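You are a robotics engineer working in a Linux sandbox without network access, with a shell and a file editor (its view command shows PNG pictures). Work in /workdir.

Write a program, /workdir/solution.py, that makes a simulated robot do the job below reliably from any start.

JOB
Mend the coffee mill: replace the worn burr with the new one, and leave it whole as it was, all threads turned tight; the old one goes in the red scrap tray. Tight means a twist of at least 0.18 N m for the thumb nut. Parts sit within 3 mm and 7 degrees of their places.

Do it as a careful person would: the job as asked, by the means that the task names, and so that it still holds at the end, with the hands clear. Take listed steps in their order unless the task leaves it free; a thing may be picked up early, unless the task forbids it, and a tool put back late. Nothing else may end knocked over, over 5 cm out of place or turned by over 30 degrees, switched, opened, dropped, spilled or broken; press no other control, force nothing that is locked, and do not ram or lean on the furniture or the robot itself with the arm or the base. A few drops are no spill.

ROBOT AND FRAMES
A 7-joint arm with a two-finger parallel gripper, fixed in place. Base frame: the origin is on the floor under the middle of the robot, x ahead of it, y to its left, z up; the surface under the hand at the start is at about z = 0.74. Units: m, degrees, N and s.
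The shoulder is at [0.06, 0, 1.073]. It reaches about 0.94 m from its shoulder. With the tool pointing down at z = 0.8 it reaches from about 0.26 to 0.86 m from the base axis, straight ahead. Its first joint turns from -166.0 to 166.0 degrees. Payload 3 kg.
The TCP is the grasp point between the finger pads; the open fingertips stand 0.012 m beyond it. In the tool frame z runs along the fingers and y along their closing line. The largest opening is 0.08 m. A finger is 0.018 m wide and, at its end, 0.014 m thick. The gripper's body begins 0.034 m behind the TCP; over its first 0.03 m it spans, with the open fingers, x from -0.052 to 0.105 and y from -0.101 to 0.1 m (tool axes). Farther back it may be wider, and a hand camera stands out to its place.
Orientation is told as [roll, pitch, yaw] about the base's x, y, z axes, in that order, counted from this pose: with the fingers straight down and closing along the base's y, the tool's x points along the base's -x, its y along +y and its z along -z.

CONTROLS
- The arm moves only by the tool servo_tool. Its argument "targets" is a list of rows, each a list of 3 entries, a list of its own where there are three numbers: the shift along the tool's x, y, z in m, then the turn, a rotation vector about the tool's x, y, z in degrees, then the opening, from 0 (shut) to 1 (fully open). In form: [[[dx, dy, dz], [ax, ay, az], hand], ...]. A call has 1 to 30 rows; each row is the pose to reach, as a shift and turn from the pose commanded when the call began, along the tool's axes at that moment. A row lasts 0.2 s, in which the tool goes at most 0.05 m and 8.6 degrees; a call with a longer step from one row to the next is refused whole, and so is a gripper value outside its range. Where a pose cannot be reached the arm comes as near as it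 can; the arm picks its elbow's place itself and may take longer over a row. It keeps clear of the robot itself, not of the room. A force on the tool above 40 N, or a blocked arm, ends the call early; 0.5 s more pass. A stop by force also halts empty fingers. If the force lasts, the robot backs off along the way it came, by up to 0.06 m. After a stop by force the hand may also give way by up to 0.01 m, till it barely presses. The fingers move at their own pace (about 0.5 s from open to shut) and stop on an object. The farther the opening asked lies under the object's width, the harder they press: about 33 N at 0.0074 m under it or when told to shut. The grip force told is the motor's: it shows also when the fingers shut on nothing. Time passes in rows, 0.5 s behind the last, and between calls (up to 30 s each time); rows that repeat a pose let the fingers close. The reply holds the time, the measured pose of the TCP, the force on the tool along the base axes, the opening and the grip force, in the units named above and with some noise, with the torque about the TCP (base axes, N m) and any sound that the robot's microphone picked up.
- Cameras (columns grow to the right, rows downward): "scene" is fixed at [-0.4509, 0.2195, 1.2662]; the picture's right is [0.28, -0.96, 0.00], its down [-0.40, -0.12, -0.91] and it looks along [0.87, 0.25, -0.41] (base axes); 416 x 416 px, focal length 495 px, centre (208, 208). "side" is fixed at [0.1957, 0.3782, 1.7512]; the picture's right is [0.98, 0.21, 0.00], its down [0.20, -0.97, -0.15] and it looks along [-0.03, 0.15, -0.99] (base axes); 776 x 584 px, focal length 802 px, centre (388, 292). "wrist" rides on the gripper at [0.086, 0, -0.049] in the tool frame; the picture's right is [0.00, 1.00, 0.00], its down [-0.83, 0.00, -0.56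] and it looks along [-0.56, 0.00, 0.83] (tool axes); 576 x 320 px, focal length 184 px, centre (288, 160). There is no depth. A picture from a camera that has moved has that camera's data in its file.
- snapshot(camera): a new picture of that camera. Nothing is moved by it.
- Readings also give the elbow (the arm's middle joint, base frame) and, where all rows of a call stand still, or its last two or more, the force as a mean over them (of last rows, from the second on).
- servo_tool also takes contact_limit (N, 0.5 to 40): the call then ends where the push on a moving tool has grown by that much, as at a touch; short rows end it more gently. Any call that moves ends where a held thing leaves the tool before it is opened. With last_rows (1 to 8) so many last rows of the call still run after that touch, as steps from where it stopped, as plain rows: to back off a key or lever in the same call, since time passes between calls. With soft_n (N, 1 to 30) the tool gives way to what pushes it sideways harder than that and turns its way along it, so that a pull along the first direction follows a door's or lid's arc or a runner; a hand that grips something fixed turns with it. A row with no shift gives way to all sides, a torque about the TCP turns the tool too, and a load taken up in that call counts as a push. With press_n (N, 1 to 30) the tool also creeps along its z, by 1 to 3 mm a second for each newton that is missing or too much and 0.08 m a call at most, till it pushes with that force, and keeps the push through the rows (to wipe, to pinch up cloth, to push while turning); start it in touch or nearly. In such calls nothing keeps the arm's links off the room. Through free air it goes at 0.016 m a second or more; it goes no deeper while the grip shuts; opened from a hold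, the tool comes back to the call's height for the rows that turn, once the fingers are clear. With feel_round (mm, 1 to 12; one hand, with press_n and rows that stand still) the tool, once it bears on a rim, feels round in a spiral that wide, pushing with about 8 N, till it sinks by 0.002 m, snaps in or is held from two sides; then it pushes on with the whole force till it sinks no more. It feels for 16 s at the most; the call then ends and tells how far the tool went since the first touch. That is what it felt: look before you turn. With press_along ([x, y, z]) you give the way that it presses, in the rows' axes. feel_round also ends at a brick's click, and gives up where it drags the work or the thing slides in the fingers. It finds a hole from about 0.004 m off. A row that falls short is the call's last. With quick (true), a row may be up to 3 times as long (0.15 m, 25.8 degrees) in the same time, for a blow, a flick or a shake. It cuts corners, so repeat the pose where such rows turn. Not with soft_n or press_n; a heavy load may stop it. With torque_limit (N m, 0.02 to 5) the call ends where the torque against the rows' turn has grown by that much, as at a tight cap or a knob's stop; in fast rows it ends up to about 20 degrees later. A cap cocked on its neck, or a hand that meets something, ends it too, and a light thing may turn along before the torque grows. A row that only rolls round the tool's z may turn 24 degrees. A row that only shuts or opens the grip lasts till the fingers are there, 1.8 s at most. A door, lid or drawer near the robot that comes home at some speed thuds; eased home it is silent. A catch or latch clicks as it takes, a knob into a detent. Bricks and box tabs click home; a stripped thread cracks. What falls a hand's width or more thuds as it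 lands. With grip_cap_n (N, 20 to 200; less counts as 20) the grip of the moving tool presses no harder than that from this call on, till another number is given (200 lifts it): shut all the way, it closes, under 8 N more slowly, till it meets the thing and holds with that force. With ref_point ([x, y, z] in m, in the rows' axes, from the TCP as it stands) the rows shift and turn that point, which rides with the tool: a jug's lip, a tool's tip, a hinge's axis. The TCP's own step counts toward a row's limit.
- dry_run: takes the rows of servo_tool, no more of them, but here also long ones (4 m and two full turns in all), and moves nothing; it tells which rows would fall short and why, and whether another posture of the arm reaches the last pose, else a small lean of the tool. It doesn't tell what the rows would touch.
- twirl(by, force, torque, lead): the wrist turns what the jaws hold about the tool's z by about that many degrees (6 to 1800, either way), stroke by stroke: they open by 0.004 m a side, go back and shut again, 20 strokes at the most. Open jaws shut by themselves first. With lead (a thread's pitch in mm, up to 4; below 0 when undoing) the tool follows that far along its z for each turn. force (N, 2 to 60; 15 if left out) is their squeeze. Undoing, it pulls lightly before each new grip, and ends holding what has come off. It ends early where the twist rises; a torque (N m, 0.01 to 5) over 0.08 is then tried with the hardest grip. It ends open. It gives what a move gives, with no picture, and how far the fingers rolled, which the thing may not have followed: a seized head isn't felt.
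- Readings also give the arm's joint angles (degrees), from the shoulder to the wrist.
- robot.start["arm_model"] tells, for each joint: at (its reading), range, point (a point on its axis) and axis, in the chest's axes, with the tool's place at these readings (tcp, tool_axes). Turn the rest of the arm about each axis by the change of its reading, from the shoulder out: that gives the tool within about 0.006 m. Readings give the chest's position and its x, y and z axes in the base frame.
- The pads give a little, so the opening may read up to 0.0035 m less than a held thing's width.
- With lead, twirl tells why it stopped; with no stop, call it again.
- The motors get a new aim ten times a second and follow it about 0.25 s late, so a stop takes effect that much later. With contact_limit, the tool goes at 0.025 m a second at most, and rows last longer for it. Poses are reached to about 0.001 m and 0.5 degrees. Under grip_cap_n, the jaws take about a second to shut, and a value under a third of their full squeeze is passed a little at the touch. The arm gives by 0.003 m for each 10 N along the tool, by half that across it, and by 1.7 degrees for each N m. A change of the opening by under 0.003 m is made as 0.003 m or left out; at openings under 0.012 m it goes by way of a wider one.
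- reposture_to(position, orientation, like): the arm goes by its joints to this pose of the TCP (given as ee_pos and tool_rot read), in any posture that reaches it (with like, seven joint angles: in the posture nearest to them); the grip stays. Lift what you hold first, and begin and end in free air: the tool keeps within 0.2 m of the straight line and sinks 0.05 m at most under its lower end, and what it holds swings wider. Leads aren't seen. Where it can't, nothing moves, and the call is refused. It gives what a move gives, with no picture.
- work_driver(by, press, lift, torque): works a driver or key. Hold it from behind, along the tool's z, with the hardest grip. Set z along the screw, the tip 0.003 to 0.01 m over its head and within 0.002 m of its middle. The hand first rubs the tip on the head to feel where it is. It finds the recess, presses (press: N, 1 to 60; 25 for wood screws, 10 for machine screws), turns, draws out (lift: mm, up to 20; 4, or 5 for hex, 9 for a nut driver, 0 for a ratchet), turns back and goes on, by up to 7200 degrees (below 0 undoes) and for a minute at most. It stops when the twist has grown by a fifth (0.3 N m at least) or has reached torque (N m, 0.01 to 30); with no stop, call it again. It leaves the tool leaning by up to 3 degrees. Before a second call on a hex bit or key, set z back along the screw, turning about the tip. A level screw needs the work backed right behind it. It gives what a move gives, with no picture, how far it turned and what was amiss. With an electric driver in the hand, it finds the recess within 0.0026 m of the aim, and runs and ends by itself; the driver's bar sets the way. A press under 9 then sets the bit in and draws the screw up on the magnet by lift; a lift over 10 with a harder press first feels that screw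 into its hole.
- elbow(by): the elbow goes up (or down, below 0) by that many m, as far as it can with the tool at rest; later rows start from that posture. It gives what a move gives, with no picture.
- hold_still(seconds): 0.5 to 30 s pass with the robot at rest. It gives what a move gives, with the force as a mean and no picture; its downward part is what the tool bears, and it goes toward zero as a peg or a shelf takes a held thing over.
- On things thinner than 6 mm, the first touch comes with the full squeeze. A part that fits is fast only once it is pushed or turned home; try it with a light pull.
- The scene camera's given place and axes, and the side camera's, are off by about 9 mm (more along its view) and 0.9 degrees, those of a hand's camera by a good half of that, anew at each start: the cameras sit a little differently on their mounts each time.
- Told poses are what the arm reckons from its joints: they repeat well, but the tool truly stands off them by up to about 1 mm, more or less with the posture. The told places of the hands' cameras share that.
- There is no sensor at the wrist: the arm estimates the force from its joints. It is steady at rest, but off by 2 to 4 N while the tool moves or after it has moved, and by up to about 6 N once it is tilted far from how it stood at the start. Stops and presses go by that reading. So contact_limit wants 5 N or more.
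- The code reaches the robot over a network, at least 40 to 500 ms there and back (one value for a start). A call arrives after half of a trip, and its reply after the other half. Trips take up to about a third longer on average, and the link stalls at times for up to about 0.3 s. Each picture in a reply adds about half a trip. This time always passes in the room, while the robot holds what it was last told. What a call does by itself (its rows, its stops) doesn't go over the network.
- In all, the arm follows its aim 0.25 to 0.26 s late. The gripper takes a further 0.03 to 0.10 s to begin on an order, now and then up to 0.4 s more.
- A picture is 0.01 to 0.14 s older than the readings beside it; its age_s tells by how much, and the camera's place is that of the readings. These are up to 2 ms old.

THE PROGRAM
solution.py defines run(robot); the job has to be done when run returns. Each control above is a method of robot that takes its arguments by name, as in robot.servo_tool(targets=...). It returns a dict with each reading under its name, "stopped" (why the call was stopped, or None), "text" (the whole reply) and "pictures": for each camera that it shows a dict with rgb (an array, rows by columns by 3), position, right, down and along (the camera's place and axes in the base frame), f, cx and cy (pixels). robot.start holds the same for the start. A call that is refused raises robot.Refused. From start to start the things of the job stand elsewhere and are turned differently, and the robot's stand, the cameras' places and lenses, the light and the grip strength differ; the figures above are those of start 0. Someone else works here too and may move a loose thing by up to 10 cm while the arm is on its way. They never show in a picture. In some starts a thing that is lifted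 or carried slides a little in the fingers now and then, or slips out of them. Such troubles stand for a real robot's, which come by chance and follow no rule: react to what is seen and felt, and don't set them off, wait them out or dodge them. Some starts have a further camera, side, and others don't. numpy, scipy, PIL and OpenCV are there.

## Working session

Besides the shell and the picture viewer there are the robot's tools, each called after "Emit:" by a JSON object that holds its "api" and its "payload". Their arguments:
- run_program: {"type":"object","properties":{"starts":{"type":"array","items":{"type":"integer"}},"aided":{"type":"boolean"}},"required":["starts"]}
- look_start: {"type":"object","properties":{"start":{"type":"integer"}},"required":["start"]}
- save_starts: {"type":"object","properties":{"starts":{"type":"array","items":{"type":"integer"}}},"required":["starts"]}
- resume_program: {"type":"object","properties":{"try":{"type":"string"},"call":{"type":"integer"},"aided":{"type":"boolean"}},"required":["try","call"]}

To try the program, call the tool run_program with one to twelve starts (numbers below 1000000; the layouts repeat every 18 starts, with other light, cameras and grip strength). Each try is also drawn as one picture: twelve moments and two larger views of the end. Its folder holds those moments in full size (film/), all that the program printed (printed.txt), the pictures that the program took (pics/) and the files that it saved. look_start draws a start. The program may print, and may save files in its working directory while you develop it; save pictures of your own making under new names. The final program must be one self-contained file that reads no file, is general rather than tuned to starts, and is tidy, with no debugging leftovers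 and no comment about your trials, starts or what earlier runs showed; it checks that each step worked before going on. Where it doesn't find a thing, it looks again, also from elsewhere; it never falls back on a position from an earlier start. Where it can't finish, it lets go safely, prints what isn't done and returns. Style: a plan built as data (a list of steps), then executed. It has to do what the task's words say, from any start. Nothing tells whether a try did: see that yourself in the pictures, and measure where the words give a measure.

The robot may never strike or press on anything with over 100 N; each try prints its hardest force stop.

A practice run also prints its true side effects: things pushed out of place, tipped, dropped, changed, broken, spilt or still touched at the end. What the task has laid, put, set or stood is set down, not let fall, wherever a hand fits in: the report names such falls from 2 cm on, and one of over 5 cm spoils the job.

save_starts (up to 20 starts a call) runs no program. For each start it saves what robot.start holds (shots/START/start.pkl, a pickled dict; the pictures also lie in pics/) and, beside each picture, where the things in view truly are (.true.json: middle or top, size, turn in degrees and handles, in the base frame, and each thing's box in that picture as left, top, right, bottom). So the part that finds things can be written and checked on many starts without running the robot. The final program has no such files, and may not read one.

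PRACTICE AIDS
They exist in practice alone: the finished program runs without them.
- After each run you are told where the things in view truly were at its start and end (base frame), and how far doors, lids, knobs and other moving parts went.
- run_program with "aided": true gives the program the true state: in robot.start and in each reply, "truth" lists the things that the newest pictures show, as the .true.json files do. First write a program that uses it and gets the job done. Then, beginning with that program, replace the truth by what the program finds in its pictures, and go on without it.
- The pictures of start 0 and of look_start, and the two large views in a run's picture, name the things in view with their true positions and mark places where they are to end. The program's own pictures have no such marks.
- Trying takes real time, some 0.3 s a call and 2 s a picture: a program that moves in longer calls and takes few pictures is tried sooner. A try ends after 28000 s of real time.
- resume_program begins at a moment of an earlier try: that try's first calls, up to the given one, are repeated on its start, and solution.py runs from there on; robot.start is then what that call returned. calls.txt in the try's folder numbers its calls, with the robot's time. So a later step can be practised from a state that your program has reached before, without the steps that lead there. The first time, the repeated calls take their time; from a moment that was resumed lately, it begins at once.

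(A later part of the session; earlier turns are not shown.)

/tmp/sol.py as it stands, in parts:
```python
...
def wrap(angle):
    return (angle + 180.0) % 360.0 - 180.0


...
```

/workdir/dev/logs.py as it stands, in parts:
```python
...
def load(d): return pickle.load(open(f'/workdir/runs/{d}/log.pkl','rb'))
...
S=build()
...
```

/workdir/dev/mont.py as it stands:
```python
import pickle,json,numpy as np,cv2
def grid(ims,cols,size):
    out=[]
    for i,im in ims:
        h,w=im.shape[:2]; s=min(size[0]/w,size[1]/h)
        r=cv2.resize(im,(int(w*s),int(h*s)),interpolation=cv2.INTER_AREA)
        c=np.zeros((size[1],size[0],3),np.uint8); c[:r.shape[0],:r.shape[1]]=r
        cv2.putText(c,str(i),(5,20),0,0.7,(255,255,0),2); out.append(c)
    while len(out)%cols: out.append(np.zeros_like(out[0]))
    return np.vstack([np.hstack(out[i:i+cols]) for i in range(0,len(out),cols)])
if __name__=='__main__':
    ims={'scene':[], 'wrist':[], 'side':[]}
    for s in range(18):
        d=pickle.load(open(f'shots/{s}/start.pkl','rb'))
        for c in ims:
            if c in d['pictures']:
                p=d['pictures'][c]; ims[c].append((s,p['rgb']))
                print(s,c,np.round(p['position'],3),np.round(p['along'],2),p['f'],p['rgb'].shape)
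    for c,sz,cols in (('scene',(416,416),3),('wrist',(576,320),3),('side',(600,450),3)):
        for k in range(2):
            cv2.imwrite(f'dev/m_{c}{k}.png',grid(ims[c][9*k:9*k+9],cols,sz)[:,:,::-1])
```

```bash
cd /workdir; cat src/c_shapes.py src/c_things.py src/d_vision.py
```

```text
# ------------------------------------------------------------------------------ shapes

def segment(a, b, spacing):
    """Points and tangents along a straight edge."""
    length = np.sqrt((b - a) @ (b - a))
    count = int(round(length / spacing))
    shares = (np.arange(count)[:, None] + 0.5) / max(count, 1)
    return a + shares * (b - a), np.broadcast_to((b - a) / length, (count, 3))


def passage(points, rays, low, high):
    """How far along each ray it enters and leaves a box."""
    near, far = ((corner - points) / np.where(rays == 0, 1e-9, rays) for corner in (low, high))
    return np.maximum(np.minimum(near, far).max(1), 0), np.maximum(near, far).min(1)


class Lathe:
    """A solid turned about an upright axis from (radius, height) corners, foot first."""

    def __init__(self, corners, bore=0.0, rings=None, at=(0, 0, 0), hollow=False):
        self.radii, self.heights = np.transpose(corners) / 1000
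        self.bore, self.at, self.hollow = bore / 1000, np.divide(at, 1000), hollow
        ends = [(bore, corners[0][1]), (bore, corners[-1][1])] if bore else []
        self.rings = np.divide(list(corners if rings is None else rings) + ends, 1000)

    def blocks(self, points, rays):
        widest, points = self.radii.max(), points - self.at
        enter, leave = passage(points, rays, (-widest, -widest, self.heights[0]), (widest, widest, self.heights[-1]))
        blocked = leave > enter + 5e-4
        along = np.linspace(enter[blocked], leave[blocked], 16)[1:-1]
        x, y, z = points[blocked].T[:, None] + rays[blocked].T[:, None] * along
        radius = np.hypot(x, y)
        inside = (radius > self.bore) & (radius < np.interp(z, self.heights, self.radii) - 3e-4)
        blocked[blocked] = inside.any(0) & ~(self.hollow & inside.all(0))
        return blocked

    def depth(self, points):
        x, y, z = (points - self.at).T
        radius = np.hypot(x, y)
        return np.min([np.interp(z, self.heights, self.radii) - radius, radius - self.bore if self.bore else radius + 1,
                       z - self.heights[0], self.heights[-1] - z], 0) - self.hollow

    def lines(self, eye, spacing):
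        """Points and tangents of its rings, and of its flanks as the eye sees them."""
        for radius, height in self.rings:
            count = int(max(10, 2 * np.pi * radius / spacing))
            out = heading(np.arange(count) * 360 / count)
            yield self.at + radius * out + height * UP, out[:, [1, 0, 2]] * (-1, 1, 0)
        eye = eye - self.at
        for r0, r1, z0, z1 in zip(self.radii, self.radii[1:], self.heights, self.heights[1:]):
            cosine = (r0 + (r1 - r0) / (z1 - z0) * (eye[2] - z0)) / max(np.hypot(*eye[:2]), 1e-6)
            if abs(cosine) < 1:
                for out in heading(bearing(eye) + np.degrees(np.arccos(cosine)) * np.array([-1, 1])):
                    yield segment(self.at + r0 * out + z0 * UP, self.at + r1 * out + z1 * UP, spacing)

    def surface(self, spacing):
        corners, rings = np.c_[self.radii, self.heights], []
        for a, b in zip(corners, corners[1:]):
            for radius, z in np.linspace(a, b, int(np.linalg.norm(b - a) / spacing) + 2):
                angles = np.linspace(0, 360, int(2 * np.pi * radius / spacing) + 6, endpoint=False)
                rings.append(self.at + radius * heading(angles) + z * UP)
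        return np.unique(np.vstack(rings), axis=0)


class Block:
    """A box between two corners."""

    def __init__(self, low, high):
        self.low, self.high = np.divide(low, 1000), np.divide(high, 1000)
        self.corners = box_corners(self.low, self.high)

    def blocks(self, points, rays):
        enter, leave = passage(points, rays, self.low + 2e-4, self.high - 2e-4)
        return leave > enter

    def depth(self, points):
        return -box_distance(points, self.low, self.high)

    def lines(self, eye, spacing):
        return [segment(self.corners[i], self.corners[i | bit], spacing)
                for i in range(8) for bit in (1, 2, 4) if not i & bit]

    def surface(self, spacing):
        points = grid(*(np.linspace(a, b, int((b - a) / spacing) + 2) for a, b in zip(self.low, self.high)))
        return points[box_distance(points[:, :2], self.low[:2], self.high[:2]) > -1e-4]


class Sheet:
    """A flat piece of card with three or four corners, of whose sides the first few are free edges."""

    def __init__(self, corners, free):
        self.corners, self.free = np.divide(corners, 1000), free
        self.sides = np.roll(self.corners, -1, 0) - self.corners
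        self.normal = np.cross(*self.sides[:2])

    def blocks(self, points, rays):
        along = (self.corners[0] - points) @ self.normal / (rays @ self.normal + 1e-15)
        inward = np.cross(self.normal, self.sides)
        inside = (points + along[:, None] * rays) @ inward.T > np.sum(self.corners * inward, 1)
        return (along > 0.002) & inside.all(1)

    def lines(self, eye, spacing):
        return [segment(corner, corner + side, spacing) for corner, side in zip(self.corners[:self.free], self.sides)]

    def surface(self, spacing):
        a, b, c, d = self.corners[[0, 1, 2, -1]]
        s, t = grid(*(np.linspace(0, 1, int(np.linalg.norm(e) / spacing) + 2) for e in (b - a, d - a))).T[..., None]
        return (a + s * (b - a)) * (1 - t) + (d + s * (c - d)) * t


class Shape:
    """Solids, given in millimetres, that make up one rigid body."""

    def __init__(self, *solids, spacing=0.002):
        self.solids, self.spacing = solids, spacing
        self.cloud = np.vstack([solid.surface(1.5 * spacing) for solid in solids])

    def hides(self, points, eye):
        """Which of the points it hides from the eye."""
        rays = eye - points
        rays /= np.linalg.norm(rays, axis=1, keepdims=True)
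        return np.any([solid.blocks(points, rays) for solid in self.solids], 0)

    def depth(self, frame, points):
        """How deep the deepest of the points lies in the shape at this pose; below zero if all are outside."""
        return max(solid.depth(apply(inverse(frame), points)).max() for solid in self.solids)

    def outline(self, eye, spacing=None):
        """The edges that the eye sees, as points and tangents in the shape's own frame."""
        lines = [line for solid in self.solids for line in solid.lines(eye, spacing or self.spacing)]
        points, tangents = map(np.vstack, zip(*lines))
        seen = ~self.hides(points, eye)
        return points[seen], tangents[seen]


# ------------------------------------------------------------------------------ things

# Colours as ranges of (log red - log green, log green - log blue, log green).
BROWN = (0.33, 0.45, -3), (0.75, 1.9, 0)
BRASS = (0.05, 0.45, -3), (0.38, 2.4, 1)
BEECH = (0.12, 0.16, -1.6), (0.34, 0.55, 1)
RED = (0.35, -0.15, -4), (2.2, 0.45, 0)
STEEL = (-0.08, -0.1, -4), (0.18, 0.22, 1)
BLACK = (-0.1, -0.15, -4), (0.35, 0.4, -1)
WHITE = (-0.06, -0.06, -0.45), (0.14, 0.2, 1)


@dataclass(eq=False)
class Thing:
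    """A rigid thing, with its origin at the middle of its foot."""
    name: str
    shape: Shape
    symmetry: int      # the turn about its upright axis after which it looks the same; 0 if round
    colour: tuple
    patch: np.ndarray  # points of it that have this colour

    def resting(self, turn):
        """Its pose, turned like this, when it rests on a level top over the origin."""
        frame = pose(turn=turn_of(turn))
        middle = apply(frame, self.shape.solids[0].heights.mean() * UP)
        return pose(-np.r_[middle[:2], apply(frame, self.shape.cloud)[:, 2].min()]) @ frame


@dataclass(eq=False)
class Part(Thing):
    seat: float        # height of its foot above the table in the whole mill
    grip: float        # height above its foot of the TCP that holds it
    waists: tuple      # its cylinders, as (distance from its axis, lowest height, greatest height)
    width: float       # what the fingers read on them
    tumbles: tuple     # turns that leave it lying stably on a level top
    proof: float       # likeness from which it counts as found where nothing leads one to expect it

    def centre_lines(self, frame):
        """Points a millimetre apart along the axis of each cylinder."""
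        return [apply(frame, grid([x], [0], np.arange(low, high, 0.001))) for x, low, high in self.waists]


SPINDLE_TOP = 0.155
THREAD_LENGTH = 0.007  # how far above its seat the nut leaves the thread
THREAD_PITCH = 0.00125
TRAY_FLOOR = 0.004
NUT_CORNERS = [(8, 0), (8, 4), (12.6, 4.1), (12.6, 14.4), (11.9, 15)]
NUT_RINGS = [(8, 0), (12.6, 4.1), (11.9, 15)]

MILL = Thing("mill", Shape(
    Block((-58, -58, 0), (58, 58, 7)), Block((-52, -52, 7), (52, 52, 74)), Block((-56, -56, 74), (56, 56, 79)),
    Lathe([(23, 79), (23, 86), (41, 95), (53, 107)], rings=[(54, 107), (50, 107.5)], hollow=True),
    Lathe([(4, 82), (4, 155)], rings=[]), spacing=0.004), 90, BROWN, Block((-30, -30, 25), (30, 30, 85)).corners)
WHOLE_MILL = replace(MILL, shape=Shape(
    *MILL.shape.solids[:-1], Lathe([(10.5, 107), (10.5, 143)], rings=[]),
    Lathe(NUT_CORNERS, 3.9, NUT_RINGS[1:], at=(0, 0, 143)), spacing=0.003))
TRAY = Thing("scrap tray", Shape(Block((-55, -42.5, 0), (55, 42.5, 20)), spacing=0.004),
             180, RED, Block((-42, -30, 6), (42, 30, 16)).corners)
LEAFLET = Thing("leaflet stand", Shape(
    Sheet([(96, 210, 1), (-96, 210, 1), (-96, -210, 1), (96, -210, 1)], 3),
    Sheet([(96, 210, 1), (-56, 210, 265), (-56, -210, 265), (96, -210, 1)], 3),
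    *(Sheet([(-90, y, 1), (96, y, 1), (-10, y, 184)], 0) for y in (-130, 130)), spacing=0.008),
    360, WHITE, np.array([(x, y, z) for x, z in ((-70, 0), (60, 0), (20, 132), (-40, 237)) for y in (-180, 0, 180)]) / 1000)

NUT = Part("thumb nut", Shape(Lathe(NUT_CORNERS, 3.9, NUT_RINGS)), 0, BRASS, Block((-7, -7, 5), (7, 7, 11)).corners,
           seat=0.143, grip=0.0145, waists=((0, 0.004, 0.015),), width=0.0248,
           tumbles=((0, 90, 0), (0, 180, 0)), proof=0.48)
HUB = Thing("crank's hub", Shape(Lathe([(10.5, 0), (10.5, 16)], 3.8)), 0, BLACK, Block((-5, -5, 3), (5, 5, 13)).corners)
CRANK = Part("crank", Shape(
    *HUB.shape.solids, Block((9, -6, 0), (76, 6, 3)),
    Lathe([(7.8, 4), (11.2, 16), (11.1, 22), (8, 31)], rings=[(8, 31)], at=(70, 0, 0))),
    360, BEECH, Block((66, -4, 12), (74, 4, 26)).corners,
    seat=0.127, grip=0.0145, waists=((0, 0, 0.016), (0.07, 0.013, 0.025)), width=0.0214,
    tumbles=((90, 0, 0), (-90, 0, 0), (0, 168, 0)), proof=0.5)
NEW_BURR = Part("new burr", Shape(
    Lathe([(16.3, 0), (10.4, 19.5), (10.1, 20), (10.1, 44.4), (9.6, 45)], 3.8, [(16.3, 0), (9.6, 45)])),
    0, STEEL, Block((-5, -5, 14), (5, 5, 38)).corners,
    seat=0.082, grip=0.043, waists=((0, 0.023, 0.045),), width=0.0194, tumbles=((0, 98, 0),), proof=0.39)
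WORN_BURR = replace(NEW_BURR, name="worn burr", colour=BROWN)


# ------------------------------------------------------------------------------ seeing

class View:
    """A picture and the place of its camera."""

    def __init__(self, picture, mount=np.eye(4), tool=None, opening=FULL_OPENING):
        self.told = pose(picture["position"])
        self.told[:3, :3] = np.transpose([picture["right"], picture["down"], picture["along"]])
        self.frame = self.told @ mount
        self.focal, self.centre = picture["f"], np.array([picture["cx"], picture["cy"]]) - 0.5
        self.rgb = cv2.GaussianBlur(np.asarray(picture["rgb"], np.float32) / 255, (0, 0), 0.6)
        self.colour = np.log(self.rgb + 0.04) @ np.float32([[1, 0, 0], [-1, 1, 1], [0, -1, 0]])
        self.tints = {}
        self.tone = np.log(self.rgb + 0.12)
        self.tone += 0.8 * (self.tone - self.tone.mean(2, keepdims=True))
        self.usable = np.ones(self.rgb.shape[:2], np.float32)
        if tool is not None:
            for box in finger_boxes(opening):
                corners = self.project(apply(tool, box_corners(*box)))
                cv2.fillConvexPoly(self.usable, cv2.convexHull(corners.round().astype(np.int32)), 0)
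        dx, dy = (cv2.Scharr(self.tone, -1, *order, scale=1 / 32) for order in ((1, 0), (0, 1)))
        self.energy = (dx * dx + dy * dy).mean(2)
        doubled = np.dstack([(dx * dx - dy * dy).mean(2), 2 * (dx * dy).mean(2)])
        self.grain = doubled * (self.usable / (self.energy + 0.03 ** 2))[..., None]

    @property
    def eye(self):
        return self.frame[:3, 3]

    def project(self, points, frame=None):
        frame = self.frame if frame is None else frame
        x, y, z = frame[:3, :3].T @ points.reshape(-1, 3).T - (frame[:3, 3] @ frame[:3, :3])[:, None]
        scale = self.focal / np.maximum(z, 1e-3)
        return np.c_[self.centre[0] + scale * x, self.centre[1] + scale * y].reshape(*points.shape[:-1], 2)

    def normals(self, points, tangents):
        along = self.project(points + 1e-4 * tangents) - self.project(points)
        along /= np.linalg.norm(along, axis=-1, keepdims=True) + 1e-12
        return along[..., ::-1] * (1, -1)

    def pixel_size(self, point):
        return np.linalg.norm(point - self.eye) / self.focal

    @staticmethod
    def sample(image, pixels):
        count = pixels.size // 2
        table = np.zeros((count // 500 + 1, 500, 2), np.float32)
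        table.reshape(-1, 2)[:count] = pixels.reshape(-1, 2)
        values = cv2.remap(image, table.clip(-9, 9999), None, cv2.INTER_LINEAR).reshape(-1, *image.shape[2:])
        return values[:count].reshape(pixels.shape[:-1] + image.shape[2:])

    def sees(self, points, hidden_by=()):
        """Which points lie in the picture, clear of the fingers and of these (shape, pose) pairs."""
        seen = self.sample(self.usable, self.project(points)) > 0.99
        for shape, frame in hidden_by:
            back = inverse(frame)
            seen[seen] = ~shape.hides(apply(back, points[seen]), apply(back, self.eye))
        return seen

    def outline(self, shape, frame, spacing=None):
        """The edges of a shape at this pose, as points and tangents in the base frame."""
        points, tangents = shape.outline(apply(inverse(frame), self.eye), spacing)
        return apply(frame, points), tangents @ frame[:3, :3].T

    def edges(self, points, tangents, reach):
        """For each point of an outline: the best edge across it, its normal and its weight."""
        pixels, normals = self.project(points), self.normals(points, tangents)
        steps = np.arange(-reach - 1, reach + 1.25, 0.5)
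        line = pixels[:, None] + steps[:, None] * normals[:, None]
        sideways = normals[:, None, ::-1] * (1, -1)
        profile = sum(self.sample(self.tone, line + side * sideways) for side in (-0.8, 0, 0.8)) / 3
        slope = np.linalg.norm(profile[:, 2:] - profile[:, :-2], axis=2) / np.sqrt(3)
        before, here, after = slope[:, :-2], slope[:, 1:-1], slope[:, 2:]
        steps = steps[2:-2]
        merit = np.sqrt(here) * np.exp(-(steps / reach) ** 2) * (here >= before) * (here > after)
        best = np.arange(len(points)), merit.argmax(1)
        bend = np.maximum(2 * here[best] - before[best] - after[best], 1e-6)
        offset = steps[best[1]] + np.clip(0.25 * (after[best] - before[best]) / bend, -0.25, 0.25)
        found = pixels + offset[:, None] * normals
        weight = here[best] ** 2 / (here[best] ** 2 + 0.05 ** 2) * (merit[best] > 0)
        return found, normals, weight * (self.sample(self.usable, line[:, [0, -1]]).min(1) > 0.99)

    def agreement(self, points, normals, grain):
        """How well the picture's edges run along an outline, point by point (1 at best)."""
        (nx, ny), field = normals.T, self.sample(grain, self.project(points))
        return field[..., 0] * (nx * nx - ny * ny) + field[..., 1] * 2 * nx * ny

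    def tint(self, thing, frame, shifts=np.zeros((1, 3))):
        """How much of the thing's colour shows where it would lie, for each shift of the pose (1 at best)."""
        if thing.colour not in self.tints:
            miss = np.maximum(box_distance(self.colour, *thing.colour), 0)
            self.tints[thing.colour] = np.float32(np.exp(-(miss / 0.1) ** 2)) * self.usable
        pixels = self.project(apply(frame, thing.patch) + shifts[:, None])
        shown = np.maximum(self.sample(self.usable, pixels).mean(1), 0.6)
        return self.sample(self.tints[thing.colour], pixels).mean(1) / shown

    def likeness(self, thing, frame, hidden_by=()):
        """How much the picture looks like the thing at this pose (1 at best)."""
        points, tangents = self.outline(thing.shape, frame)
        seen = self.sees(points, hidden_by)
        agreement = self.agreement(points[seen], self.normals(points[seen], tangents[seen]), self.grain)
        return agreement.sum() / max(seen.sum(), 0.6 * len(seen), 1) * min(1, 0.2 + self.tint(thing, frame)[0])


def search(views, thing, spots, turns, blur=1.0, count=1):
    """The poses, of all these spots and turns, at which the views look most like the thing."""
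    scores = np.zeros((len(turns), len(spots)))
    tiles = np.unique(np.round((spots - spots.mean(0)) / (0.06 * blur)), axis=0, return_inverse=True)[1].ravel()
    for view in views:
        grain = cv2.GaussianBlur(view.grain, (0, 0), blur)
        for score, turn in zip(scores, turns):
            tint = view.tint(thing, turn, spots)
            for tile in np.unique(tiles[tint > 0.4]):
                here = (tiles == tile) & (tint > 0.4)
                middle = spots[here].mean(0)
                spacing = 3 * blur * view.pixel_size(middle)
                points, tangents = view.outline(thing.shape, pose(middle) @ turn, spacing)
                moved = points + (spots[here] - middle)[:, None]
                agreement = view.agreement(moved, view.normals(points, tangents), grain).mean(1)
                score[here] += agreement * np.minimum(1, 0.2 + tint[here])
    best = []
    while len(best) < count and scores.max() > 0:
        turn, spot = np.unravel_index(scores.argmax(), scores.shape)
        best.append(pose(spots[spot]) @ turns[turn])
        scores[:, np.linalg.norm(spots - spots[spot], axis=1) < 0.012 * blur] = 0
    return best


def robust_step(residual, weight, spread, values, tolerance):
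    """One Gauss-Newton step on pixel residuals, with a prior that holds the values near zero."""
    here = residual(values)
    jacobian = np.transpose([(residual(values + 1e-3 * unit) - here) / 1e-3 for unit in np.diag(spread)])
    step = np.zeros(len(values))
    for _ in range(4):
        trust = weight / (1 + ((here + jacobian @ step) / tolerance) ** 2) ** 2
        normal = jacobian.T * trust @ jacobian + np.eye(len(values))
        step = -np.linalg.solve(normal, jacobian.T * trust @ here + values / spread)
    return values + step * spread


def fit(views, shape, frame, spread, axes=None, mount_spread=None, reaches=(3, 2, 2, 1.5), hidden_by=()):
    """Refines a shape's pose, which may shift and turn by about its spread, in these axes or the base's.

    With a mount_spread the place of the camera is refined as well, alike in all the views.
    """
    axes = pose(frame[:3, 3]) if axes is None else axes
    spread = np.maximum(np.r_[spread, mount_spread or ()], 1e-6)
    values, cameras = np.zeros(len(spread)), [view.frame for view in views]

    def poses(trial):
        change = pose(trial[6:9], trial[9:]) if mount_spread else np.eye(4)
        return axes @ pose(trial[:3], trial[3:6]) @ inverse(axes) @ frame, [camera @ change for camera in cameras]

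    def residual(trial):
        moved, placed = poses(trial)
        return np.concatenate([np.sum((view.project(apply(moved, points), camera) - found) * normals, 1)
                               for view, camera, (points, found, normals, _) in zip(views, placed, matches)])

    for reach in reaches:
        now, matches = poses(values)[0], []
        for view in views:
            points, tangents = view.outline(shape, now)
            seen = view.sees(points, hidden_by)
            matches.append((apply(inverse(now), points[seen]), *view.edges(points[seen], tangents[seen], reach)))
        values = robust_step(residual, np.concatenate([match[-1] for match in matches]), spread, values, reach / 2)
        for view, camera in zip(views, poses(values)[1]):
            view.frame = camera
    return poses(values)[0]


def calibrate(views, mill):
    """Corrects the hand camera's place in views from all round the whole mill; gives the mill's pose."""
    spots = mill[:3, 3] + grid(*[np.arange(-0.025, 0.026, 0.0025)] * 2, np.arange(-0.015, 0.016, 0.003))
    turn = pose(turn=turn_of(mill))
    seen = [(view, frame[:3, 3] - mill[:3, 3]) for view in views for frame in search([view], WHOLE_MILL, spots, [turn], 1.5)]
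    if len(seen) < 3:
        raise Failed("the mill does not show from all sides")
    effects = np.vstack([np.c_[np.eye(3)[:, :2], -view.frame[:3, :3]] for view, _ in seen])
    shifts, weight = np.concatenate([shift for _, shift in seen]), np.ones(3 * len(seen))
    for _ in range(5):
        values = np.linalg.lstsq(effects * weight[:, None], shifts * weight, rcond=None)[0]
        weight = 1 / (1 + ((effects @ values - shifts) / 0.004) ** 2)
    for view in views:
        view.frame = view.frame @ pose(values[2:])
    return fit(views, WHOLE_MILL.shape, pose((*values[:2], 0)) @ mill, (0.005, 0.005, 0, 0, 0, 5),
               mount_spread=[0.005] * 3 + [0.5] * 3, reaches=(3, 2, 2, 1.5, 1.5, 1.5))


def disc(centre, radius, step):
    """Level spots round a centre."""
    ticks = np.arange(-radius, radius + step / 2, step)
    spots = grid(ticks, ticks, [0])
    return centre + spots[np.linalg.norm(spots, axis=1) <= radius]


def ball(centre, radius, step):
    spots = grid(*[np.arange(-radius, radius + step / 2, step)] * 3)
    return centre + spots[np.linalg.norm(spots, axis=1) <= radius]


def likeness(views, thing, frame, hidden_by=()):
    """How much the better half of the views look like the thing at this pose."""
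    values = sorted(view.likeness(thing, frame, hidden_by) for view in views)
    return np.mean(values[len(values) // 2:])


def best_first(sightings):
    return sorted(sightings, key=lambda sighting: -sighting[0])


def sightings(views, thing, spots, turns, spread, blur, hidden_by):
    """Pairs of likeness and pose for a thing at one of these spots and turns, the best first."""
    reaches = (3 * blur, 3 * blur, 2 * blur, 2, 1.5)
    poses = [fit(views, thing.shape, frame, spread, reaches=reaches, hidden_by=hidden_by)
             for frame in search(views, thing, spots, turns, blur, count=5)]
    return best_first((likeness(views, thing, frame, hidden_by), frame) for frame in poses)


def resting_sightings(views, thing, spots, blur=1.0, hidden_by=(), tumble=None):
    """Sightings of a thing that stands on one of the spots, or lies there with this tumble."""
    rest = np.eye(4) if tumble is None else thing.resting(pose(turn=tumble))
    symmetry = thing.symmetry or 360 * (abs(rest[2, 2]) < 0.99)
    turns = [upright((0, 0, 0), yaw) @ rest for yaw in range(0, symmetry or 1, 5 if thing.symmetry > 180 else 10)]
    return sightings(views, thing, spots, turns, (0.005 * blur, 0.005 * blur, 0, 0, 0, 8), blur, hidden_by)


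def free_sightings(views, part, spots, hidden_by):
    """Sightings of a part that lies any way up, with the middle of its round body at one of the spots."""
    body, spread = HUB if part is CRANK else part, [0.003] * 3 + [10] * 3
    middle = pose(-body.patch.mean(0))
    turns = [upright((0, 0, 0), toward) @ pose(turn=(0, tilt, 0)) @ middle for tilt in range(0, 181, 15)
             for toward in np.arange(0, 360, 15 / max(np.sin(np.radians(tilt)), 0.01))]
    spots = spots[np.sort([view.tint(body, middle, spots) for view in views], 0)[len(views) // 2] > 0.5]
    found = sightings(views, body, spots, turns, spread, 1.5, hidden_by) if len(spots) else []
    if body is part:
        return found
    spins = [pose(turn=(flip, 0, 0)) @ upright((0, 0, 0), spin) @ middle for flip in (0, 180) for spin in range(0, 360, 4)]
    hubs = [frame @ inverse(middle) for _, frame in found[:3]]
    return best_first(sighting for hub in hubs for sighting in sightings(
        views, part, hub[None, :3, 3], [pose(turn=turn_of(hub)) @ spin for spin in spins], spread, 2.5, hidden_by))


def bare_table(views, centre, hidden_by):
    """Spots of the plain table top round a centre, and for each how far it is bare all round."""
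    step, count = 0.004, 201
    ticks = (np.arange(count) - count // 2) * step
    spots = centre + grid(ticks, ticks, [0])
    sightings, plain = np.zeros((2, len(spots)))
    for view in views:
        seen = view.sees(spots, hidden_by)
        sightings += seen
        plain += seen & (view.sample(cv2.dilate(view.energy, np.ones((3, 3))), view.project(spots)) < 0.035 ** 2)
    plain = np.uint8((plain >= 2) & (plain > 0.4 * sightings))
    room = cv2.distanceTransform(np.pad(plain.reshape(count, count), 1), cv2.DIST_L2, 5)[1:-1, 1:-1] * step
    labels = cv2.connectedComponents(np.uint8(room > 0.012))[1].ravel()
    near = (np.linalg.norm(spots - centre, axis=1) < 0.12) & (labels > 0)
    joined = np.isin(labels, labels[near])
    return spots[joined], room.ravel()[joined]
```

```bash
cd /workdir; cat dev/trace.py dev/rec.py dev/logs.py dev/t30.py dev/t24.py /tmp/ed.py; ls runs | tail -30; cat dev/drop.py
```

```text
# ---- practice only: tracing
def _fmt(x):
    if isinstance(x, Thing): return x.name
    if isinstance(x, np.ndarray) and x.shape == (4, 4): return '(%.4f %.4f %.4f t%.0f y%.0f)' % (*x[:3, 3], tilt_of(x), bearing(x[:3, 0]))
    if isinstance(x, (float, np.floating)): return '%.4f' % x
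    if isinstance(x, Stance): return 'stance %.3f sw%d lean%.0f %s' % (x.cost, x.swing, np.degrees(np.arcsin(x.tool[2, 0])), np.round(x.tool[:3, 3], 3))
    return str(x)
_J = []
def _truth(part):
    name = {'crank': 'mill crank', 'scrap tray': 'red scrap tray', 'leaflet stand': 'fermenting jar leaflet'}.get(part.name, part.name)
    for x in (_J[0].arm.reading.get('truth') or []):
        if x['name'] == name: return 'TRUE c%s t%s y%s' % (x['centre'], x['tilt'], x['yaw'])
    return ''
def _wrap(cls, name, show):
    f = getattr(cls, name)
    def g(self, *a, **k):
        pre = getattr(getattr(self, 'bench', None), 'hold', None)
        r = f(self, *a, **k)
        t = show(self, a, r, pre)
        if t: print('  ' + t)
        return r
    g.__name__ = name; setattr(cls, name, g)
def _centre(p, f): return np.round(apply(f, (p.shape.cloud.min(0) + p.shape.cloud.max(0)) / 2), 4)
_init = Job.__init__
def _i(self, robot): _init(self, robot); _J[:] = [self]
Job.__init__ = _i
_bf = best_first; _last = [[]]
def best_first(s):
    r = _bf(s); _last[0] = r; return r
def _top(): return str([(round(float(a), 2), round(tilt_of(f))) for a, f in _last[0][:3]])
_wrap(Sight, 'spot', lambda s, a, r, p: 'spot %s %s %s %s' % (a[0].name, _top(), _fmt(s.places.get(a[0])) if r else 'NO', '' if r else _truth(a[0])))
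_wrap(Sight, 'lying', lambda s, a, r, p: a[3] > 0.1 and 'lying %s %s %s' % (a[0].name, _top(), r and _fmt(r[0][1])))
_wrap(Sight, 'examine', lambda s, a, r, p: 'examine %s %s %s %s' % (a[0].name, _top(), (_fmt(s.places[a[0]]), _centre(a[0], s.places[a[0]])) if r else 'NO', _truth(a[0])))
_wrap(Sight, 'see_hold', lambda s, a, r, p: np.abs(s.bench.hold - p).max() > 1e-6 and 'hold moved %s %s' % (np.round((s.bench.hold - p)[:3, 3] * 1e3, 1), np.round(turn_of(s.bench.hold @ inverse(p)), 1)))
_rises = []
def _sos(s, a, r, p):
    import sys
    if sys._getframe(2).f_code.co_name == 'start_stroke' and r is not None: print('%.1f' % (r * 1e3), end=' '); return
    return 'on spindle %s %s %s' % (a[0].name, None if r is None else round(r * 1e3, 1), '' if r is None or not a[0].symmetry else round(turn_of(inverse(s.bench.seats[a[0]]) @ s.places[a[0]])[2], 1))
_wrap(Sight, 'see_on_spindle', _sos)
def _ch(s, a, r, p):
    import sys
    return sys._getframe(2).f_code.co_name != 'look_from' and len(a[0]) != 1 and '%s %s' % (sys._getframe(2).f_code.co_name, _fmt(r))
_wrap(Bench, 'choose', _ch)
_wrap(Job, 'lower', lambda s, a, r, p: 'short %.1f (goal tilt %.0f)' % (r * 1e3, tilt_of(a[0])))
_wrap(Arm, 'feel_down', lambda s, a, r, p: 'felt z%.4f %s' % (s.tool[2, 3] - _J[0].bench.height, (s.reading['stopped'] or '')[18:60]))
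_wrap(Job, 'grip', lambda s, a, r, p: not r and 'grip missed %.4f' % s.arm.width)
_wrap(Job, 'reach_for', lambda s, a, r, p: not r and 'reach_for False %s' % (s.arm.reading['stopped'] or '')[:40])
def _tn(s, a, r, p):
    if abs(a[0]) < 10: print('%.2f' % s.arm.twist, end=' ')
_wrap(Job, 'turn_nut', _tn)
_lose = Bench.lose
def _l(self, thing):
    if thing is self.load and not self.arm.holding: print('  SLIP %s at %.3f from mill, z %.3f clock %s %s' % (thing.name, apart(self.arm.tool, self.places[MILL]), self.arm.tool[2, 3] - self.height, self.arm.reading['clock'], _truth(thing)))
    _lose(self, thing)
Bench.lose = _l
_perform = perform
def perform(job, action, arguments):
    print('\n#', action.__name__, *map(_fmt, arguments), job.arm.reading['clock'], end=' ')
    return _perform(job, action, arguments)


# ---- practice only: record all replies
import pickle as _pk, time as _tm
class _Rec:
    def __init__(s, robot):
        s._r = robot; s.start = robot.start; s.Refused = robot.Refused; s.log = [('start', {}, robot.start)]; s.tag = ''
    def __getattr__(s, name):
        f = getattr(s._r, name)
        def call(**k):
            import sys
            fr = sys._getframe(1); st = []
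            while fr and len(st) < 7:
                st.append(fr.f_code.co_name); fr = fr.f_back
            try:
                r = f(**k)
            except s.Refused as e:
                s.log.append((name, dict(k, stack=st), {'refused': str(e)})); print('REFUSED', name, e); raise
            s.log.append((name, dict(k, stack=st), r))
            return r
        return call
_run = run
def run(robot):
    rec = _Rec(robot); t = _tm.time(); c = _tm.process_time()
    try:
        _run(rec)
    finally:
        _pk.dump(rec.log, open('log.pkl', 'wb')); print('real %.0f s, cpu %.0f s' % (_tm.time() - t, _tm.process_time() - c))
import pickle,glob,sys,numpy as np,cv2
sys.path.insert(0,'/workdir/dev'); sys.path.insert(0,'/workdir')
from mont import grid as montage
def load(d): return pickle.load(open(f'/workdir/runs/{d}/log.pkl','rb'))
def snaps(log,cam='wrist'):
    """(picture, last reading, truth, stack, call number)"""
    out=[]; last=log[0][2]
    for i,(n,k,r) in enumerate(log):
        if 'ee_pos' in r: last=r
        if n=='snapshot' and cam in r.get('pictures',{}):
            out.append((r['pictures'][cam],last,{x['name']:x for x in r.get('truth',[])},k['stack'],i))
    return out
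def save(ims,cols,size,name='z'):
    cv2.imwrite(f'/workdir/dev/{name}.png',montage(ims,cols,size)[:,:,::-1])
def build(*extra):
    import types
    src=''.join(open(f).read() for f in sorted(glob.glob('/workdir/src/*.py')))
    m=types.ModuleType('sol'); sys.modules['sol']=m; open('/tmp/sol.py','w').write(src); exec(compile(src,'/tmp/sol.py','exec'),m.__dict__); return m
S=build()
def tool_of(r):
    f=S.pose(r['ee_pos']); f[:3,:3]=S.Rotation.from_euler('xyz',r['tool_rot'],degrees=True).as_matrix(); return f@S.FINGERS_DOWN
def overlay(view,items,centre=None,half=60,k=5):
    im=(np.clip(view.rgb,0,1)*255).astype(np.uint8)
    if centre is None: u0=v0=0
    else:
        u0,v0=(view.project(np.array(centre))-half).round().astype(int)
        im=cv2.getRectSubPix(im,(2*half+1,2*half+1),(float(u0+half),float(v0+half)))
    im=cv2.resize(im,None,fx=k,fy=k,interpolation=cv2.INTER_CUBIC)
    for shape,frame in items:
        p,t=view.outline(shape,frame)
        for u in (view.project(p)-(u0,v0)+.5)*k:
            if abs(u).max()<5000: cv2.circle(im,(int(u[0]),int(u[1])),1,(0,255,255),-1)
    return im
"""groups of examine views with the truth"""
from t24 import *
def groups(run,key='examine'):
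    sn=snaps(load(run)); out=[]
    for x in sn:
        inner=[s for s in x[3] if s in ('examine','scan')]
        if inner and inner[0]==key:
            if out and len(out[-1])<3 and x[4]-out[-1][-1][4]<5: out[-1].append(x)
            else: out.append([x])
    return out
def views(run,g):
    mount,mill=calib(run); return [S.View(p,mount,tool_of(r),r['grip_width']) for p,r,*_ in g]
if __name__=='__main__':
    for run in ('013_start18','013_start20'):
        for g in groups(run):
            T=g[-1][2]; c=np.mean([x[1]['ee_pos'] for x in g],0); x=T.get('mill crank')
            if x and np.linalg.norm(c[:2]-x['centre'][:2])<.06: print(run,g[0][4],len(g),np.round(c,3),x['centre'],x['tilt'],x['yaw'])
    print(T['mill crank'])
    P=S.CRANK.shape.cloud; com=np.array([.019,0,.007])
    from scipy.spatial import ConvexHull
    H=ConvexHull(P); seen=[]
    for eq,tri in zip(H.equations,H.simplices):
        n=eq[:3]; h=-(n@com+eq[3]); q=com+h*n
        A=P[tri]; w=np.linalg.lstsq(np.vstack([A.T,np.ones(3)]),np.r_[q,1],rcond=None)[0]
        if (w>=0).all(): print('up',np.round(-n,2),'tilt %.0f h %.1f'%(np.degrees(np.arccos(-n[2])),h*1e3))
from holds import *
from replay import Fake, Done
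def calib(run):
    fn=f'/workdir/dev/mount_{run}.pkl'
    if not os.path.exists(fn):
        job=S.Job(Fake(load(run))); sn=[x for x in snaps(load(run)) if 'survey' in x[3] and 'find_mill' not in x[3]][:6]
        V=[S.View(p,tool=tool_of(r),opening=r['grip_width']) for p,r,*_ in sn]; T=sn[0][2]
        fr=S.upright((*T['thumb nut']['centre'][:2],.74),T['worn burr']['yaw'])
        mill=S.calibrate(V,fr); pickle.dump((S.inverse(V[-1].told)@V[-1].frame,mill),open(fn,'wb'))
    return pickle.load(open(fn,'rb'))
if __name__=='__main__':
    ims=[]
    for run in sys.argv[1:]:
        mount,mill=calib(run); sn=[x for x in snaps(load(run)) if 'survey' in x[3]]
        sn=sn[:4]+(sn[-3:] if len(sn)>9 else [])
        for p,r,T,st,i in sn:
            v=S.View(p,mount,tool_of(r),r['grip_width']); 
            if 'new burr' not in T: continue
            f=true_frame(T['new burr']); f[2,3]=.74
            f=S.fit([v],S.NEW_BURR.shape,f,(.001,.001,0,0,0,0))
            ims.append((f'{run[9:]} {i} {v.likeness(S.NEW_BURR,f):.2f} t{v.tint(S.NEW_BURR,f)[0]:.2f}',overlay(v,[],S.apply(f,(0,0,.02)),32,4)))
    save(ims,7,(220,220))
def sub(fn, a, b, n=1):
    s=open(fn).read(); assert s.count(a)>=1, (fn,a); assert n==0 or s.count(a)==n, (fn,a,s.count(a)); open(fn,'w').write(s.replace(a,b))
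def between(fn,a,b,new):
    s=open(fn).read(); i=s.index(a); j=s.index(b,i); open(fn,'w').write(s[:i]+new+s[j:])
009_start8
009_start9
010_start10
010_start12
010_start3
010_start7
011_start10
011_start14
011_start16
011_start3
012_start0
012_start1
012_start10
012_start14
012_start15
012_start2
012_start4
012_start5
013_start18
013_start19
013_start20
013_start21
013_start22
013_start23
013_start24
013_start25
013_start26
013_start27
013_start28
013_start29


# ---- practice only: lets parts fall on the way, to exercise the recovery
import sys as _sys
_swing = Arm.swing; _rng = []; _seen = set()
def _drop(self, target, joints):
    if not _rng: _rng.append(np.random.default_rng(int(np.asarray(self.robot.start['pictures']['scene']['rgb']).sum()) % 100000))
    rng = _rng[0]
    names = []; fr = _sys._getframe(1)
    while fr: names.append(fr.f_code.co_name); fr = fr.f_back
    if self.holding and apart(self.tool, target) > 0.05 and 'take' not in names and 'withdraw' not in names:
        key = (_J[0].bench.load.name, 'put_on' in names)
        if key not in _seen:
            _seen.add(key)
            if rng.random() < 0.75:
                f = rng.random(); q0 = self.joints
                q = q0 + f * (joints - q0); here = self.kinematics.forward(q)
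                if f > 0.03: _swing(self, here, q)
                d = (target - self.tool)[:3, 3]; d = d / max(np.linalg.norm(d), 0.04) * 0.04
                d = d @ self.aim[:3, :3]; self.holding = False
                self.rows([(d * k / 4, (0, 0, 0), 0.06) for k in (1, 2, 3, 4, 4, 4)])
                self.rows([((0, 0, 0), (0, 0, 0), 0)] * 6)
                print('  DROP', key, 'share %.2f from mill %.3f' % (f, apart(self.tool, _J[0].places[MILL])), _truth(_J[0].bench.load))
                raise Slipped
    return _swing(self, target, joints)
Arm.swing = _drop
PLAN[8:] = PLAN[-1:]
```

```bash
cd /workdir; cat dev/t27.py; echo ------; cat dev/t28.py; ls dev; cd dev; python t28.py 2>&1 | cut -c1-400 | head -80
```

```text
from logs import *
for s in range(19,30):
    log=load(f'013_start{s}')
    def tr(r): 
        T={x['name']:x for x in r.get('truth',[])}; return T['thumb nut']['yaw'],T['mill crank']['yaw']
    rd=[(r['ft_torque'][2],tr(r)) for n,k,r in log if n=='servo_tool' and 'turn_nut' in k['stack'] and 'run_down' in k['stack']]
    ti=[(r['ft_torque'][2],tr(r)) for n,k,r in log if n=='servo_tool' and 'turn_nut' in k['stack'] and 'tighten' in k['stack']]
    if not rd: continue
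    base=np.median([a for a,_ in rd[:-1]]); x=np.array([a for a,_ in ti])-base
    m=np.convolve(x,np.ones(3)/3,'valid'); k=np.argmax(m>=.23)+2 if (m>=.23).any() else -1
    y=np.unwrap([rd[-1][1][0]]+[t[0] for _,t in ti],period=360); y=y[0]-y[1:]
    print(s,'base %.2f sd %.2f'%(base,np.std([a for a,_ in rd[:-1]])),'last strokes turned',[int(-S.wrap(b[1][0]-a[1][0])%360) for a,b in zip(rd[-4:],rd[-3:])],'trigger',k,'of',len(x),'nut turned',y[[k,min(k+4,len(y)-1),-1]],'crank',rd[0][1][1],ti[min(k+4,len(y)-1)][1][1],ti[-1][1][1], [r['text'].split('sound')[1][:40] for n,k,r in log if 'sound' in r.get('text','')])
    if s in (20,26): print(' '.join('%.0f:%.2f'%(a,b) for a,b in zip(y,x)))
------
from logs import *
for s in range(19,30):
    log=load(f'013_start{s}')
    rd=[r['grip_width'] for n,k,r in log if n=='servo_tool' and 'run_down' in k['stack'] and ('turn_nut' in k['stack'] or 'grip' in k['stack'])]
    ti=[r['grip_width'] for n,k,r in log if n=='servo_tool' and 'tighten' in k['stack'] and ('turn_nut' in k['stack'] or 'grip' in k['stack'])]
    f=lambda v:''.join(str(int(np.clip(round((x-.0244)*1e4),0,9))) for x in v)
    if rd: print(s,f(rd),f(ti))
log=load('013_start26')
print([ (r['joint angles'][6],r['ft_torque'][2]) for n,k,r in log if n=='servo_tool' and 'tighten' in k['stack']][:12])
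for s in (26,20,22):
  log=load(f'013_start{s}')
  print(s,[ (round(r['joint angles'][6]),r['ft_torque'][2]) for n,k,r in log if n=='servo_tool' and 'run_down' in k['stack']][:22])
armvis.py
base.py
cal.pkl
cal7.pkl
drop.py
holds.py
logs.py
m_scene0.png
m_scene1.png
m_side0.png
m_side1.png
m_wrist0.png
m_wrist1.png
mk.sh
mont.py
mount_011_start10.pkl
mount_011_start14.pkl
mount_011_start16.pkl
mount_011_start3.pkl
mount_012_start0.pkl
mount_012_start1.pkl
mount_012_start10.pkl
mount_012_start14.pkl
mount_012_start15.pkl
mount_012_start2.pkl
mount_012_start5.pkl
mount_013_start18.pkl
mount_013_start19.pkl
mount_013_start20.pkl
mount_013_start21.pkl
mount_013_start22.pkl
mount_013_start23.pkl
mount_013_start24.pkl
mount_013_start25.pkl
mount_013_start26.pkl
mount_013_start27.pkl
mount_013_start28.pkl
mount_013_start29.pkl
ortho.py
overview.py
rec.py
replay.py
scene.py
show.py
survey.py
t1.py
t10.py
t11.py
t12.py
t13.py
t14.py
t15.py
t16.py
t17.py
t18.py
t19.py
t2.py
t20.py
t21.py
t22.py
t23.py
t24.py
t25.py
t26.py
t27.py
t28.py
t29.py
t3.py
t30.py
t4.py
t5.py
t6.py
t7.py
t8.py
t9.py
trace.py
tri.py
v1.py
v2.py
z.png
zoom0.py
19 888844998488884488984888 6420022468622024
20 88994488884488994488 888888888888888888888888888888888888888888884222222886222246884222468642224888422
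21 998488994488984498884889 84000448
22 559999559999559999559597 33357753113777511157775111577731135777311377751115753113777511157773113577531137775111
23 889844888844888844889884 88444444
24 84888844888844889944848949 411144884111448
25 998588995588995588985888 852222
26 55999955999955999955 88888888888888888888888888888888888888
27 999499994499949994999499 4311133488431134884313
29 749974779944779944779944 47774222477742247777422477774224
[(-142.5, 0.01), (-145.1, 0.27), (-142.8, -0.02), (-142.8, -0.01), (-139.8, 0.17), (-135.8, -0.01), (-132.0, 0.13), (-128.2, -0.01), (-124.4, 0.11), (-120.4, 0.06), (-116.5, -0.09), (-113.0, 0.24)]
26 [(-100, -0.1), (-143, 0.08), (-143, 0.06), (-143, 0.06), (45, 0.15), (45, -0.02), (-135, -0.09), (-144, -0.06), (-144, 0.04), (46, -0.02), (46, 0.0), (-135, 0.06), (-143, -0.01), (-143, -0.01), (46, 0.11), (45, -0.05), (-134, 0.16), (-144, 0.13), (-143, 0.08), (46, 0.2), (46, 0.23), (-135, 0.24)]
20 [(-93, -0.09), (-144, -0.04), (-144, -0.12), (-144, -0.13), (45, -0.01), (45, -0.12), (-134, -0.09), (-143, -0.14), (-143, -0.21), (-143, -0.23), (45, 0.09), (45, 0.14), (-134, -0.17), (-144, -0.13), (-144, -0.04), (-144, 0.0), (45, -0.21), (45, -0.05), (-134, 0.03), (-144, -0.05), (-144, -0.05), (45, 0.01)]
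22 [(-56, -0.12), (-144, -0.28), (-144, -0.26), (-144, -0.24), (45, -0.06), (46, -0.05), (-134, -0.1), (-143, -0.12), (-143, -0.12), (45, -0.08), (45, -0.1), (-134, -0.29), (-143, -0.18), (-143, -0.2), (46, -0.11), (45, -0.1), (-134, -0.17), (-143, -0.24), (-143, -0.28), (46, -0.12), (46, -0.11), (-135, -0.11)]
```

```bash
cd /workdir/dev; cat > t31.py <<'E'
from logs import *
for s in range(19,30):
    log=load(f'013_start{s}')
    def tr(r): 
        T={x['name']:x for x in r.get('truth',[])}; return T['thumb nut']['yaw'],T['mill crank']['yaw']
    rd=[r for n,k,r in log if n=='servo_tool' and 'turn_nut' in k['stack'] and 'run_down' in k['stack']]
    if not rd: continue
    pre=[r['ft_torque'][2] for n,k,r in log if n=='servo_tool' and 'tighten' in k['stack'] and 'turn_nut' not in k['stack']]
    ti=[r for n,k,r in log if n=='servo_tool' and 'turn_nut' in k['stack'] and 'tighten' in k['stack']]
    y=np.unwrap([tr(rd[-1])[0]]+[tr(r)[0] for r in ti],period=360); y=y[0]-y[1:]
    print(s,'F',ti[0]['gripper_force'],'pre',pre[:5],'rd',np.round(np.mean([r['ft_torque'][2] for r in rd[:-1]]),2))
    print('   ',' '.join('%d/%d/%d'%(a,round((r['grip_width']-.0244)*1e4),round(100*r['ft_torque'][2])) for a,r in list(zip(y,ti))[:62]))
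E
python t31.py
```

```text
19 F 41.8 pre [-0.07, -0.03, -0.08, -0.14, -0.06] rd -0.06
    0/4/-6 0/2/-5 0/0/14 1/0/11 4/2/22 6/2/41 7/4/20 7/6/11 7/8/14 7/6/1 7/2/-12 7/2/-17 8/0/23 8/2/34 8/4/27
20 F 34.8 pre [0.02, -0.03, -0.15, -0.23, -0.05] rd -0.07
    4/8/-16 7/8/9 11/8/-4 15/8/-6 19/8/-3 23/8/-3 27/8/2 31/8/5 35/8/-7 39/8/-6 43/8/-23 47/8/-26 51/8/-18 55/8/-3 59/8/5 64/8/0 67/8/-21 71/8/-7 75/8/-8 79/8/3 83/8/-23 87/8/-3 91/8/-10 95/8/-8 99/8/-1 103/8/-13 107/8/18 111/8/-2 115/8/-3 119/8/-11 123/8/6 127/8/-1 131/8/-18 135/8/0 139/8/-15 143/8/-14 147/8/8 151/8/-23 155/8/14 159/8/-1 163/8/6 167/8/0 169/8/5 169/4/-2 169/2/-14 172/2/12 175/2/7 179/2/25 182/2/27 184/2/26 185/8/-9 185/6/13 185/2/-18 185/2/5 185/2/24 187/2/19 188/4/22 188/6/19 189/8/11 189/8/5 189/4/3 189/2/10
21 F 38.3 pre [0.22, 0.01, -0.03, -0.01, 0.21] rd 0.07
    0/4/8 0/0/13 1/0/24 3/0/43 5/4/37 5/4/23 6/8/32
22 F 40.8 pre [-0.08, -0.28, -0.18, -0.07, -0.25] rd -0.15
    4/3/14 7/3/22 7/5/6 7/7/5 7/7/-2 7/5/-3 7/3/-20 7/1/-6 8/1/14 8/3/0 8/7/-2 9/7/7 9/7/4 9/5/-3 9/1/-19 9/1/4 9/1/3 9/5/15 10/7/18 10/7/0 10/7/-7 10/5/-18 10/1/-36 10/1/-10 10/1/14 11/5/9 11/7/8 11/7/5 11/7/-9 11/3/-15 11/1/-7 11/1/1 11/3/9 12/5/-6 12/7/-18 12/7/4 12/7/-19 12/3/-17 12/1/-6 12/1/5 12/3/15 13/7/21 13/7/1 13/7/3 13/5/-18 13/1/-22 13/1/-6 13/1/16 13/5/15 13/7/5 13/3/-19 13/1/6 14/1/2 14/3/27 14/7/-3 14/7/-10 14/7/-12 14/5/-13 14/1/-27 14/1/10 14/1/23 15/5/10
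23 F 36.9 pre [0.14, 0.15, 0.11, 0.13, 0.14] rd 0.2
    0/8/34 0/4/34 0/4/23 0/4/39 1/4/31 3/4/61 5/4/45
24 F 42.2 pre [0.1, 0.01, 0.11, 0.04, 0.15] rd 0.06
    0/1/35 0/1/36 3/1/46 4/4/36 4/4/25 5/8/24 5/8/29 5/4/24 5/1/4 5/1/36 5/1/35 6/4/41 6/4/35 6/8/41
25 F 36.7 pre [0.02, -0.05, -0.01, -0.02, 0.04] rd -0.02
    1/5/-8 1/2/-3 1/2/30 1/2/41 4/2/34
26 F 44.7 pre [0.01, 0.27, -0.02, -0.01, 0.26] rd 0.06
    4/8/17 8/8/-1 12/8/13 16/8/-1 20/8/11 24/8/6 28/8/-9 32/8/24 36/8/23 40/8/27 44/8/21 48/8/11 52/8/6 56/8/0 60/8/8 64/8/-15 68/8/-2 72/8/-6 76/8/-7 80/8/7 84/8/-1 88/8/0 92/8/16 96/8/2 100/8/0 104/8/0 108/8/3 112/8/-5 116/8/13 120/8/25 124/8/21 128/8/-8 132/8/14 136/8/27 140/8/17 144/8/18 148/8/29
27 F 42.7 pre [0.06, 0.06, 0.2, 0.09, 0.15] rd 0.08
    0/3/9 0/1/17 2/1/22 5/1/33 8/3/39 10/3/64 10/4/30 10/8/35 11/8/32 11/4/31 11/3/14 11/1/17 11/1/47 11/3/44 12/4/28 12/8/40 12/8/28 12/4/16 12/3/14 12/1/31 12/3/53
29 F 33.0 pre [-0.03, -0.02, 0.14, 0.12, 0.02] rd 0.0
    0/7/34 0/7/25 0/7/14 0/4/15 0/2/11 0/2/11 1/2/34 1/4/28 1/7/30 2/7/18 2/7/4 2/4/4 2/2/20 2/2/28 2/4/40 3/7/35 3/7/27 3/7/11 3/7/14 3/4/7 3/2/19 3/2/21 4/4/26 4/7/23 4/7/13 4/7/19 4/7/-6 4/4/-6 4/2/20 5/2/41 5/4/51
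```

```bash
cd /workdir/dev; cat > t32.py <<'E'
from logs import *
import glob,os
for d in sorted(glob.glob('/workdir/runs/01[123]_*')):
    log=load(os.path.basename(d))
    def y(r):
        for x in r.get('truth',[]):
            if x['name']=='mill crank': return x['yaw']
    a=[y(r) for n,k,r in log if y(r) is not None]
    rd=[y(r) for n,k,r in log if 'run_down' in k.get('stack',[]) and y(r) is not None]
    ti=[y(r) for n,k,r in log if 'tighten' in k.get('stack',[]) and y(r) is not None]
    un=[y(r) for n,k,r in log if 'unscrew' in k.get('stack',[]) and y(r) is not None]
    sv=[y(r) for n,k,r in log if 'survey' in k.get('stack',[]) and y(r) is not None]
    if ti: print(os.path.basename(d),a[0],'survey',S.wrap(sv[-1]-a[0]),'unscrew',S.wrap(un[-1]-a[0]),'on',S.wrap(rd[0]-a[0]),'down',S.wrap(rd[-1]-a[0]),'tight',S.wrap(ti[min(25,len(ti)-1)]-a[0]),S.wrap(ti[-1]-a[0]),len(ti))
E
python t32.py
```

```text
011_start16 15.0 survey 0.0 unscrew 0.0 on 1.0 down 0.0 tight 0.0 -2.0 98
011_start3 -75.0 survey 0.0 unscrew 0.0 on 1.0 down 0.0 tight 0.0 -4.0 236
013_start19 15.0 survey 0.0 unscrew 0.0 on 2.0 down 2.0 tight 1.0 1.0 22
013_start20 15.0 survey 0.0 unscrew 0.0 on -1.0 down -1.0 tight -3.0 -5.0 91
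013_start21 -75.0 survey 0.0 unscrew 0.0 on -1.0 down -1.0 tight -1.0 -1.0 14
013_start22 15.0 survey 0.0 unscrew 0.0 on 0.0 down 0.0 tight -2.0 -4.0 96
013_start23 -75.0 survey 0.0 unscrew 0.0 on 0.0 down -1.0 tight -1.0 -1.0 14
013_start24 15.0 survey 0.0 unscrew 0.0 on 1.0 down 0.0 tight -1.0 -1.0 21
013_start25 -30.0 survey 0.0 unscrew 0.0 on 0.0 down 0.0 tight 0.0 0.0 12
013_start26 15.0 survey 0.0 unscrew 0.0 on 1.0 down 1.0 tight 0.0 -1.0 44
013_start27 15.0 survey 0.0 unscrew 0.0 on 0.0 down 0.0 tight -2.0 -2.0 28
013_start29 -75.0 survey 0.0 unscrew 0.0 on 1.0 down 1.0 tight 0.0 -1.0 38
```

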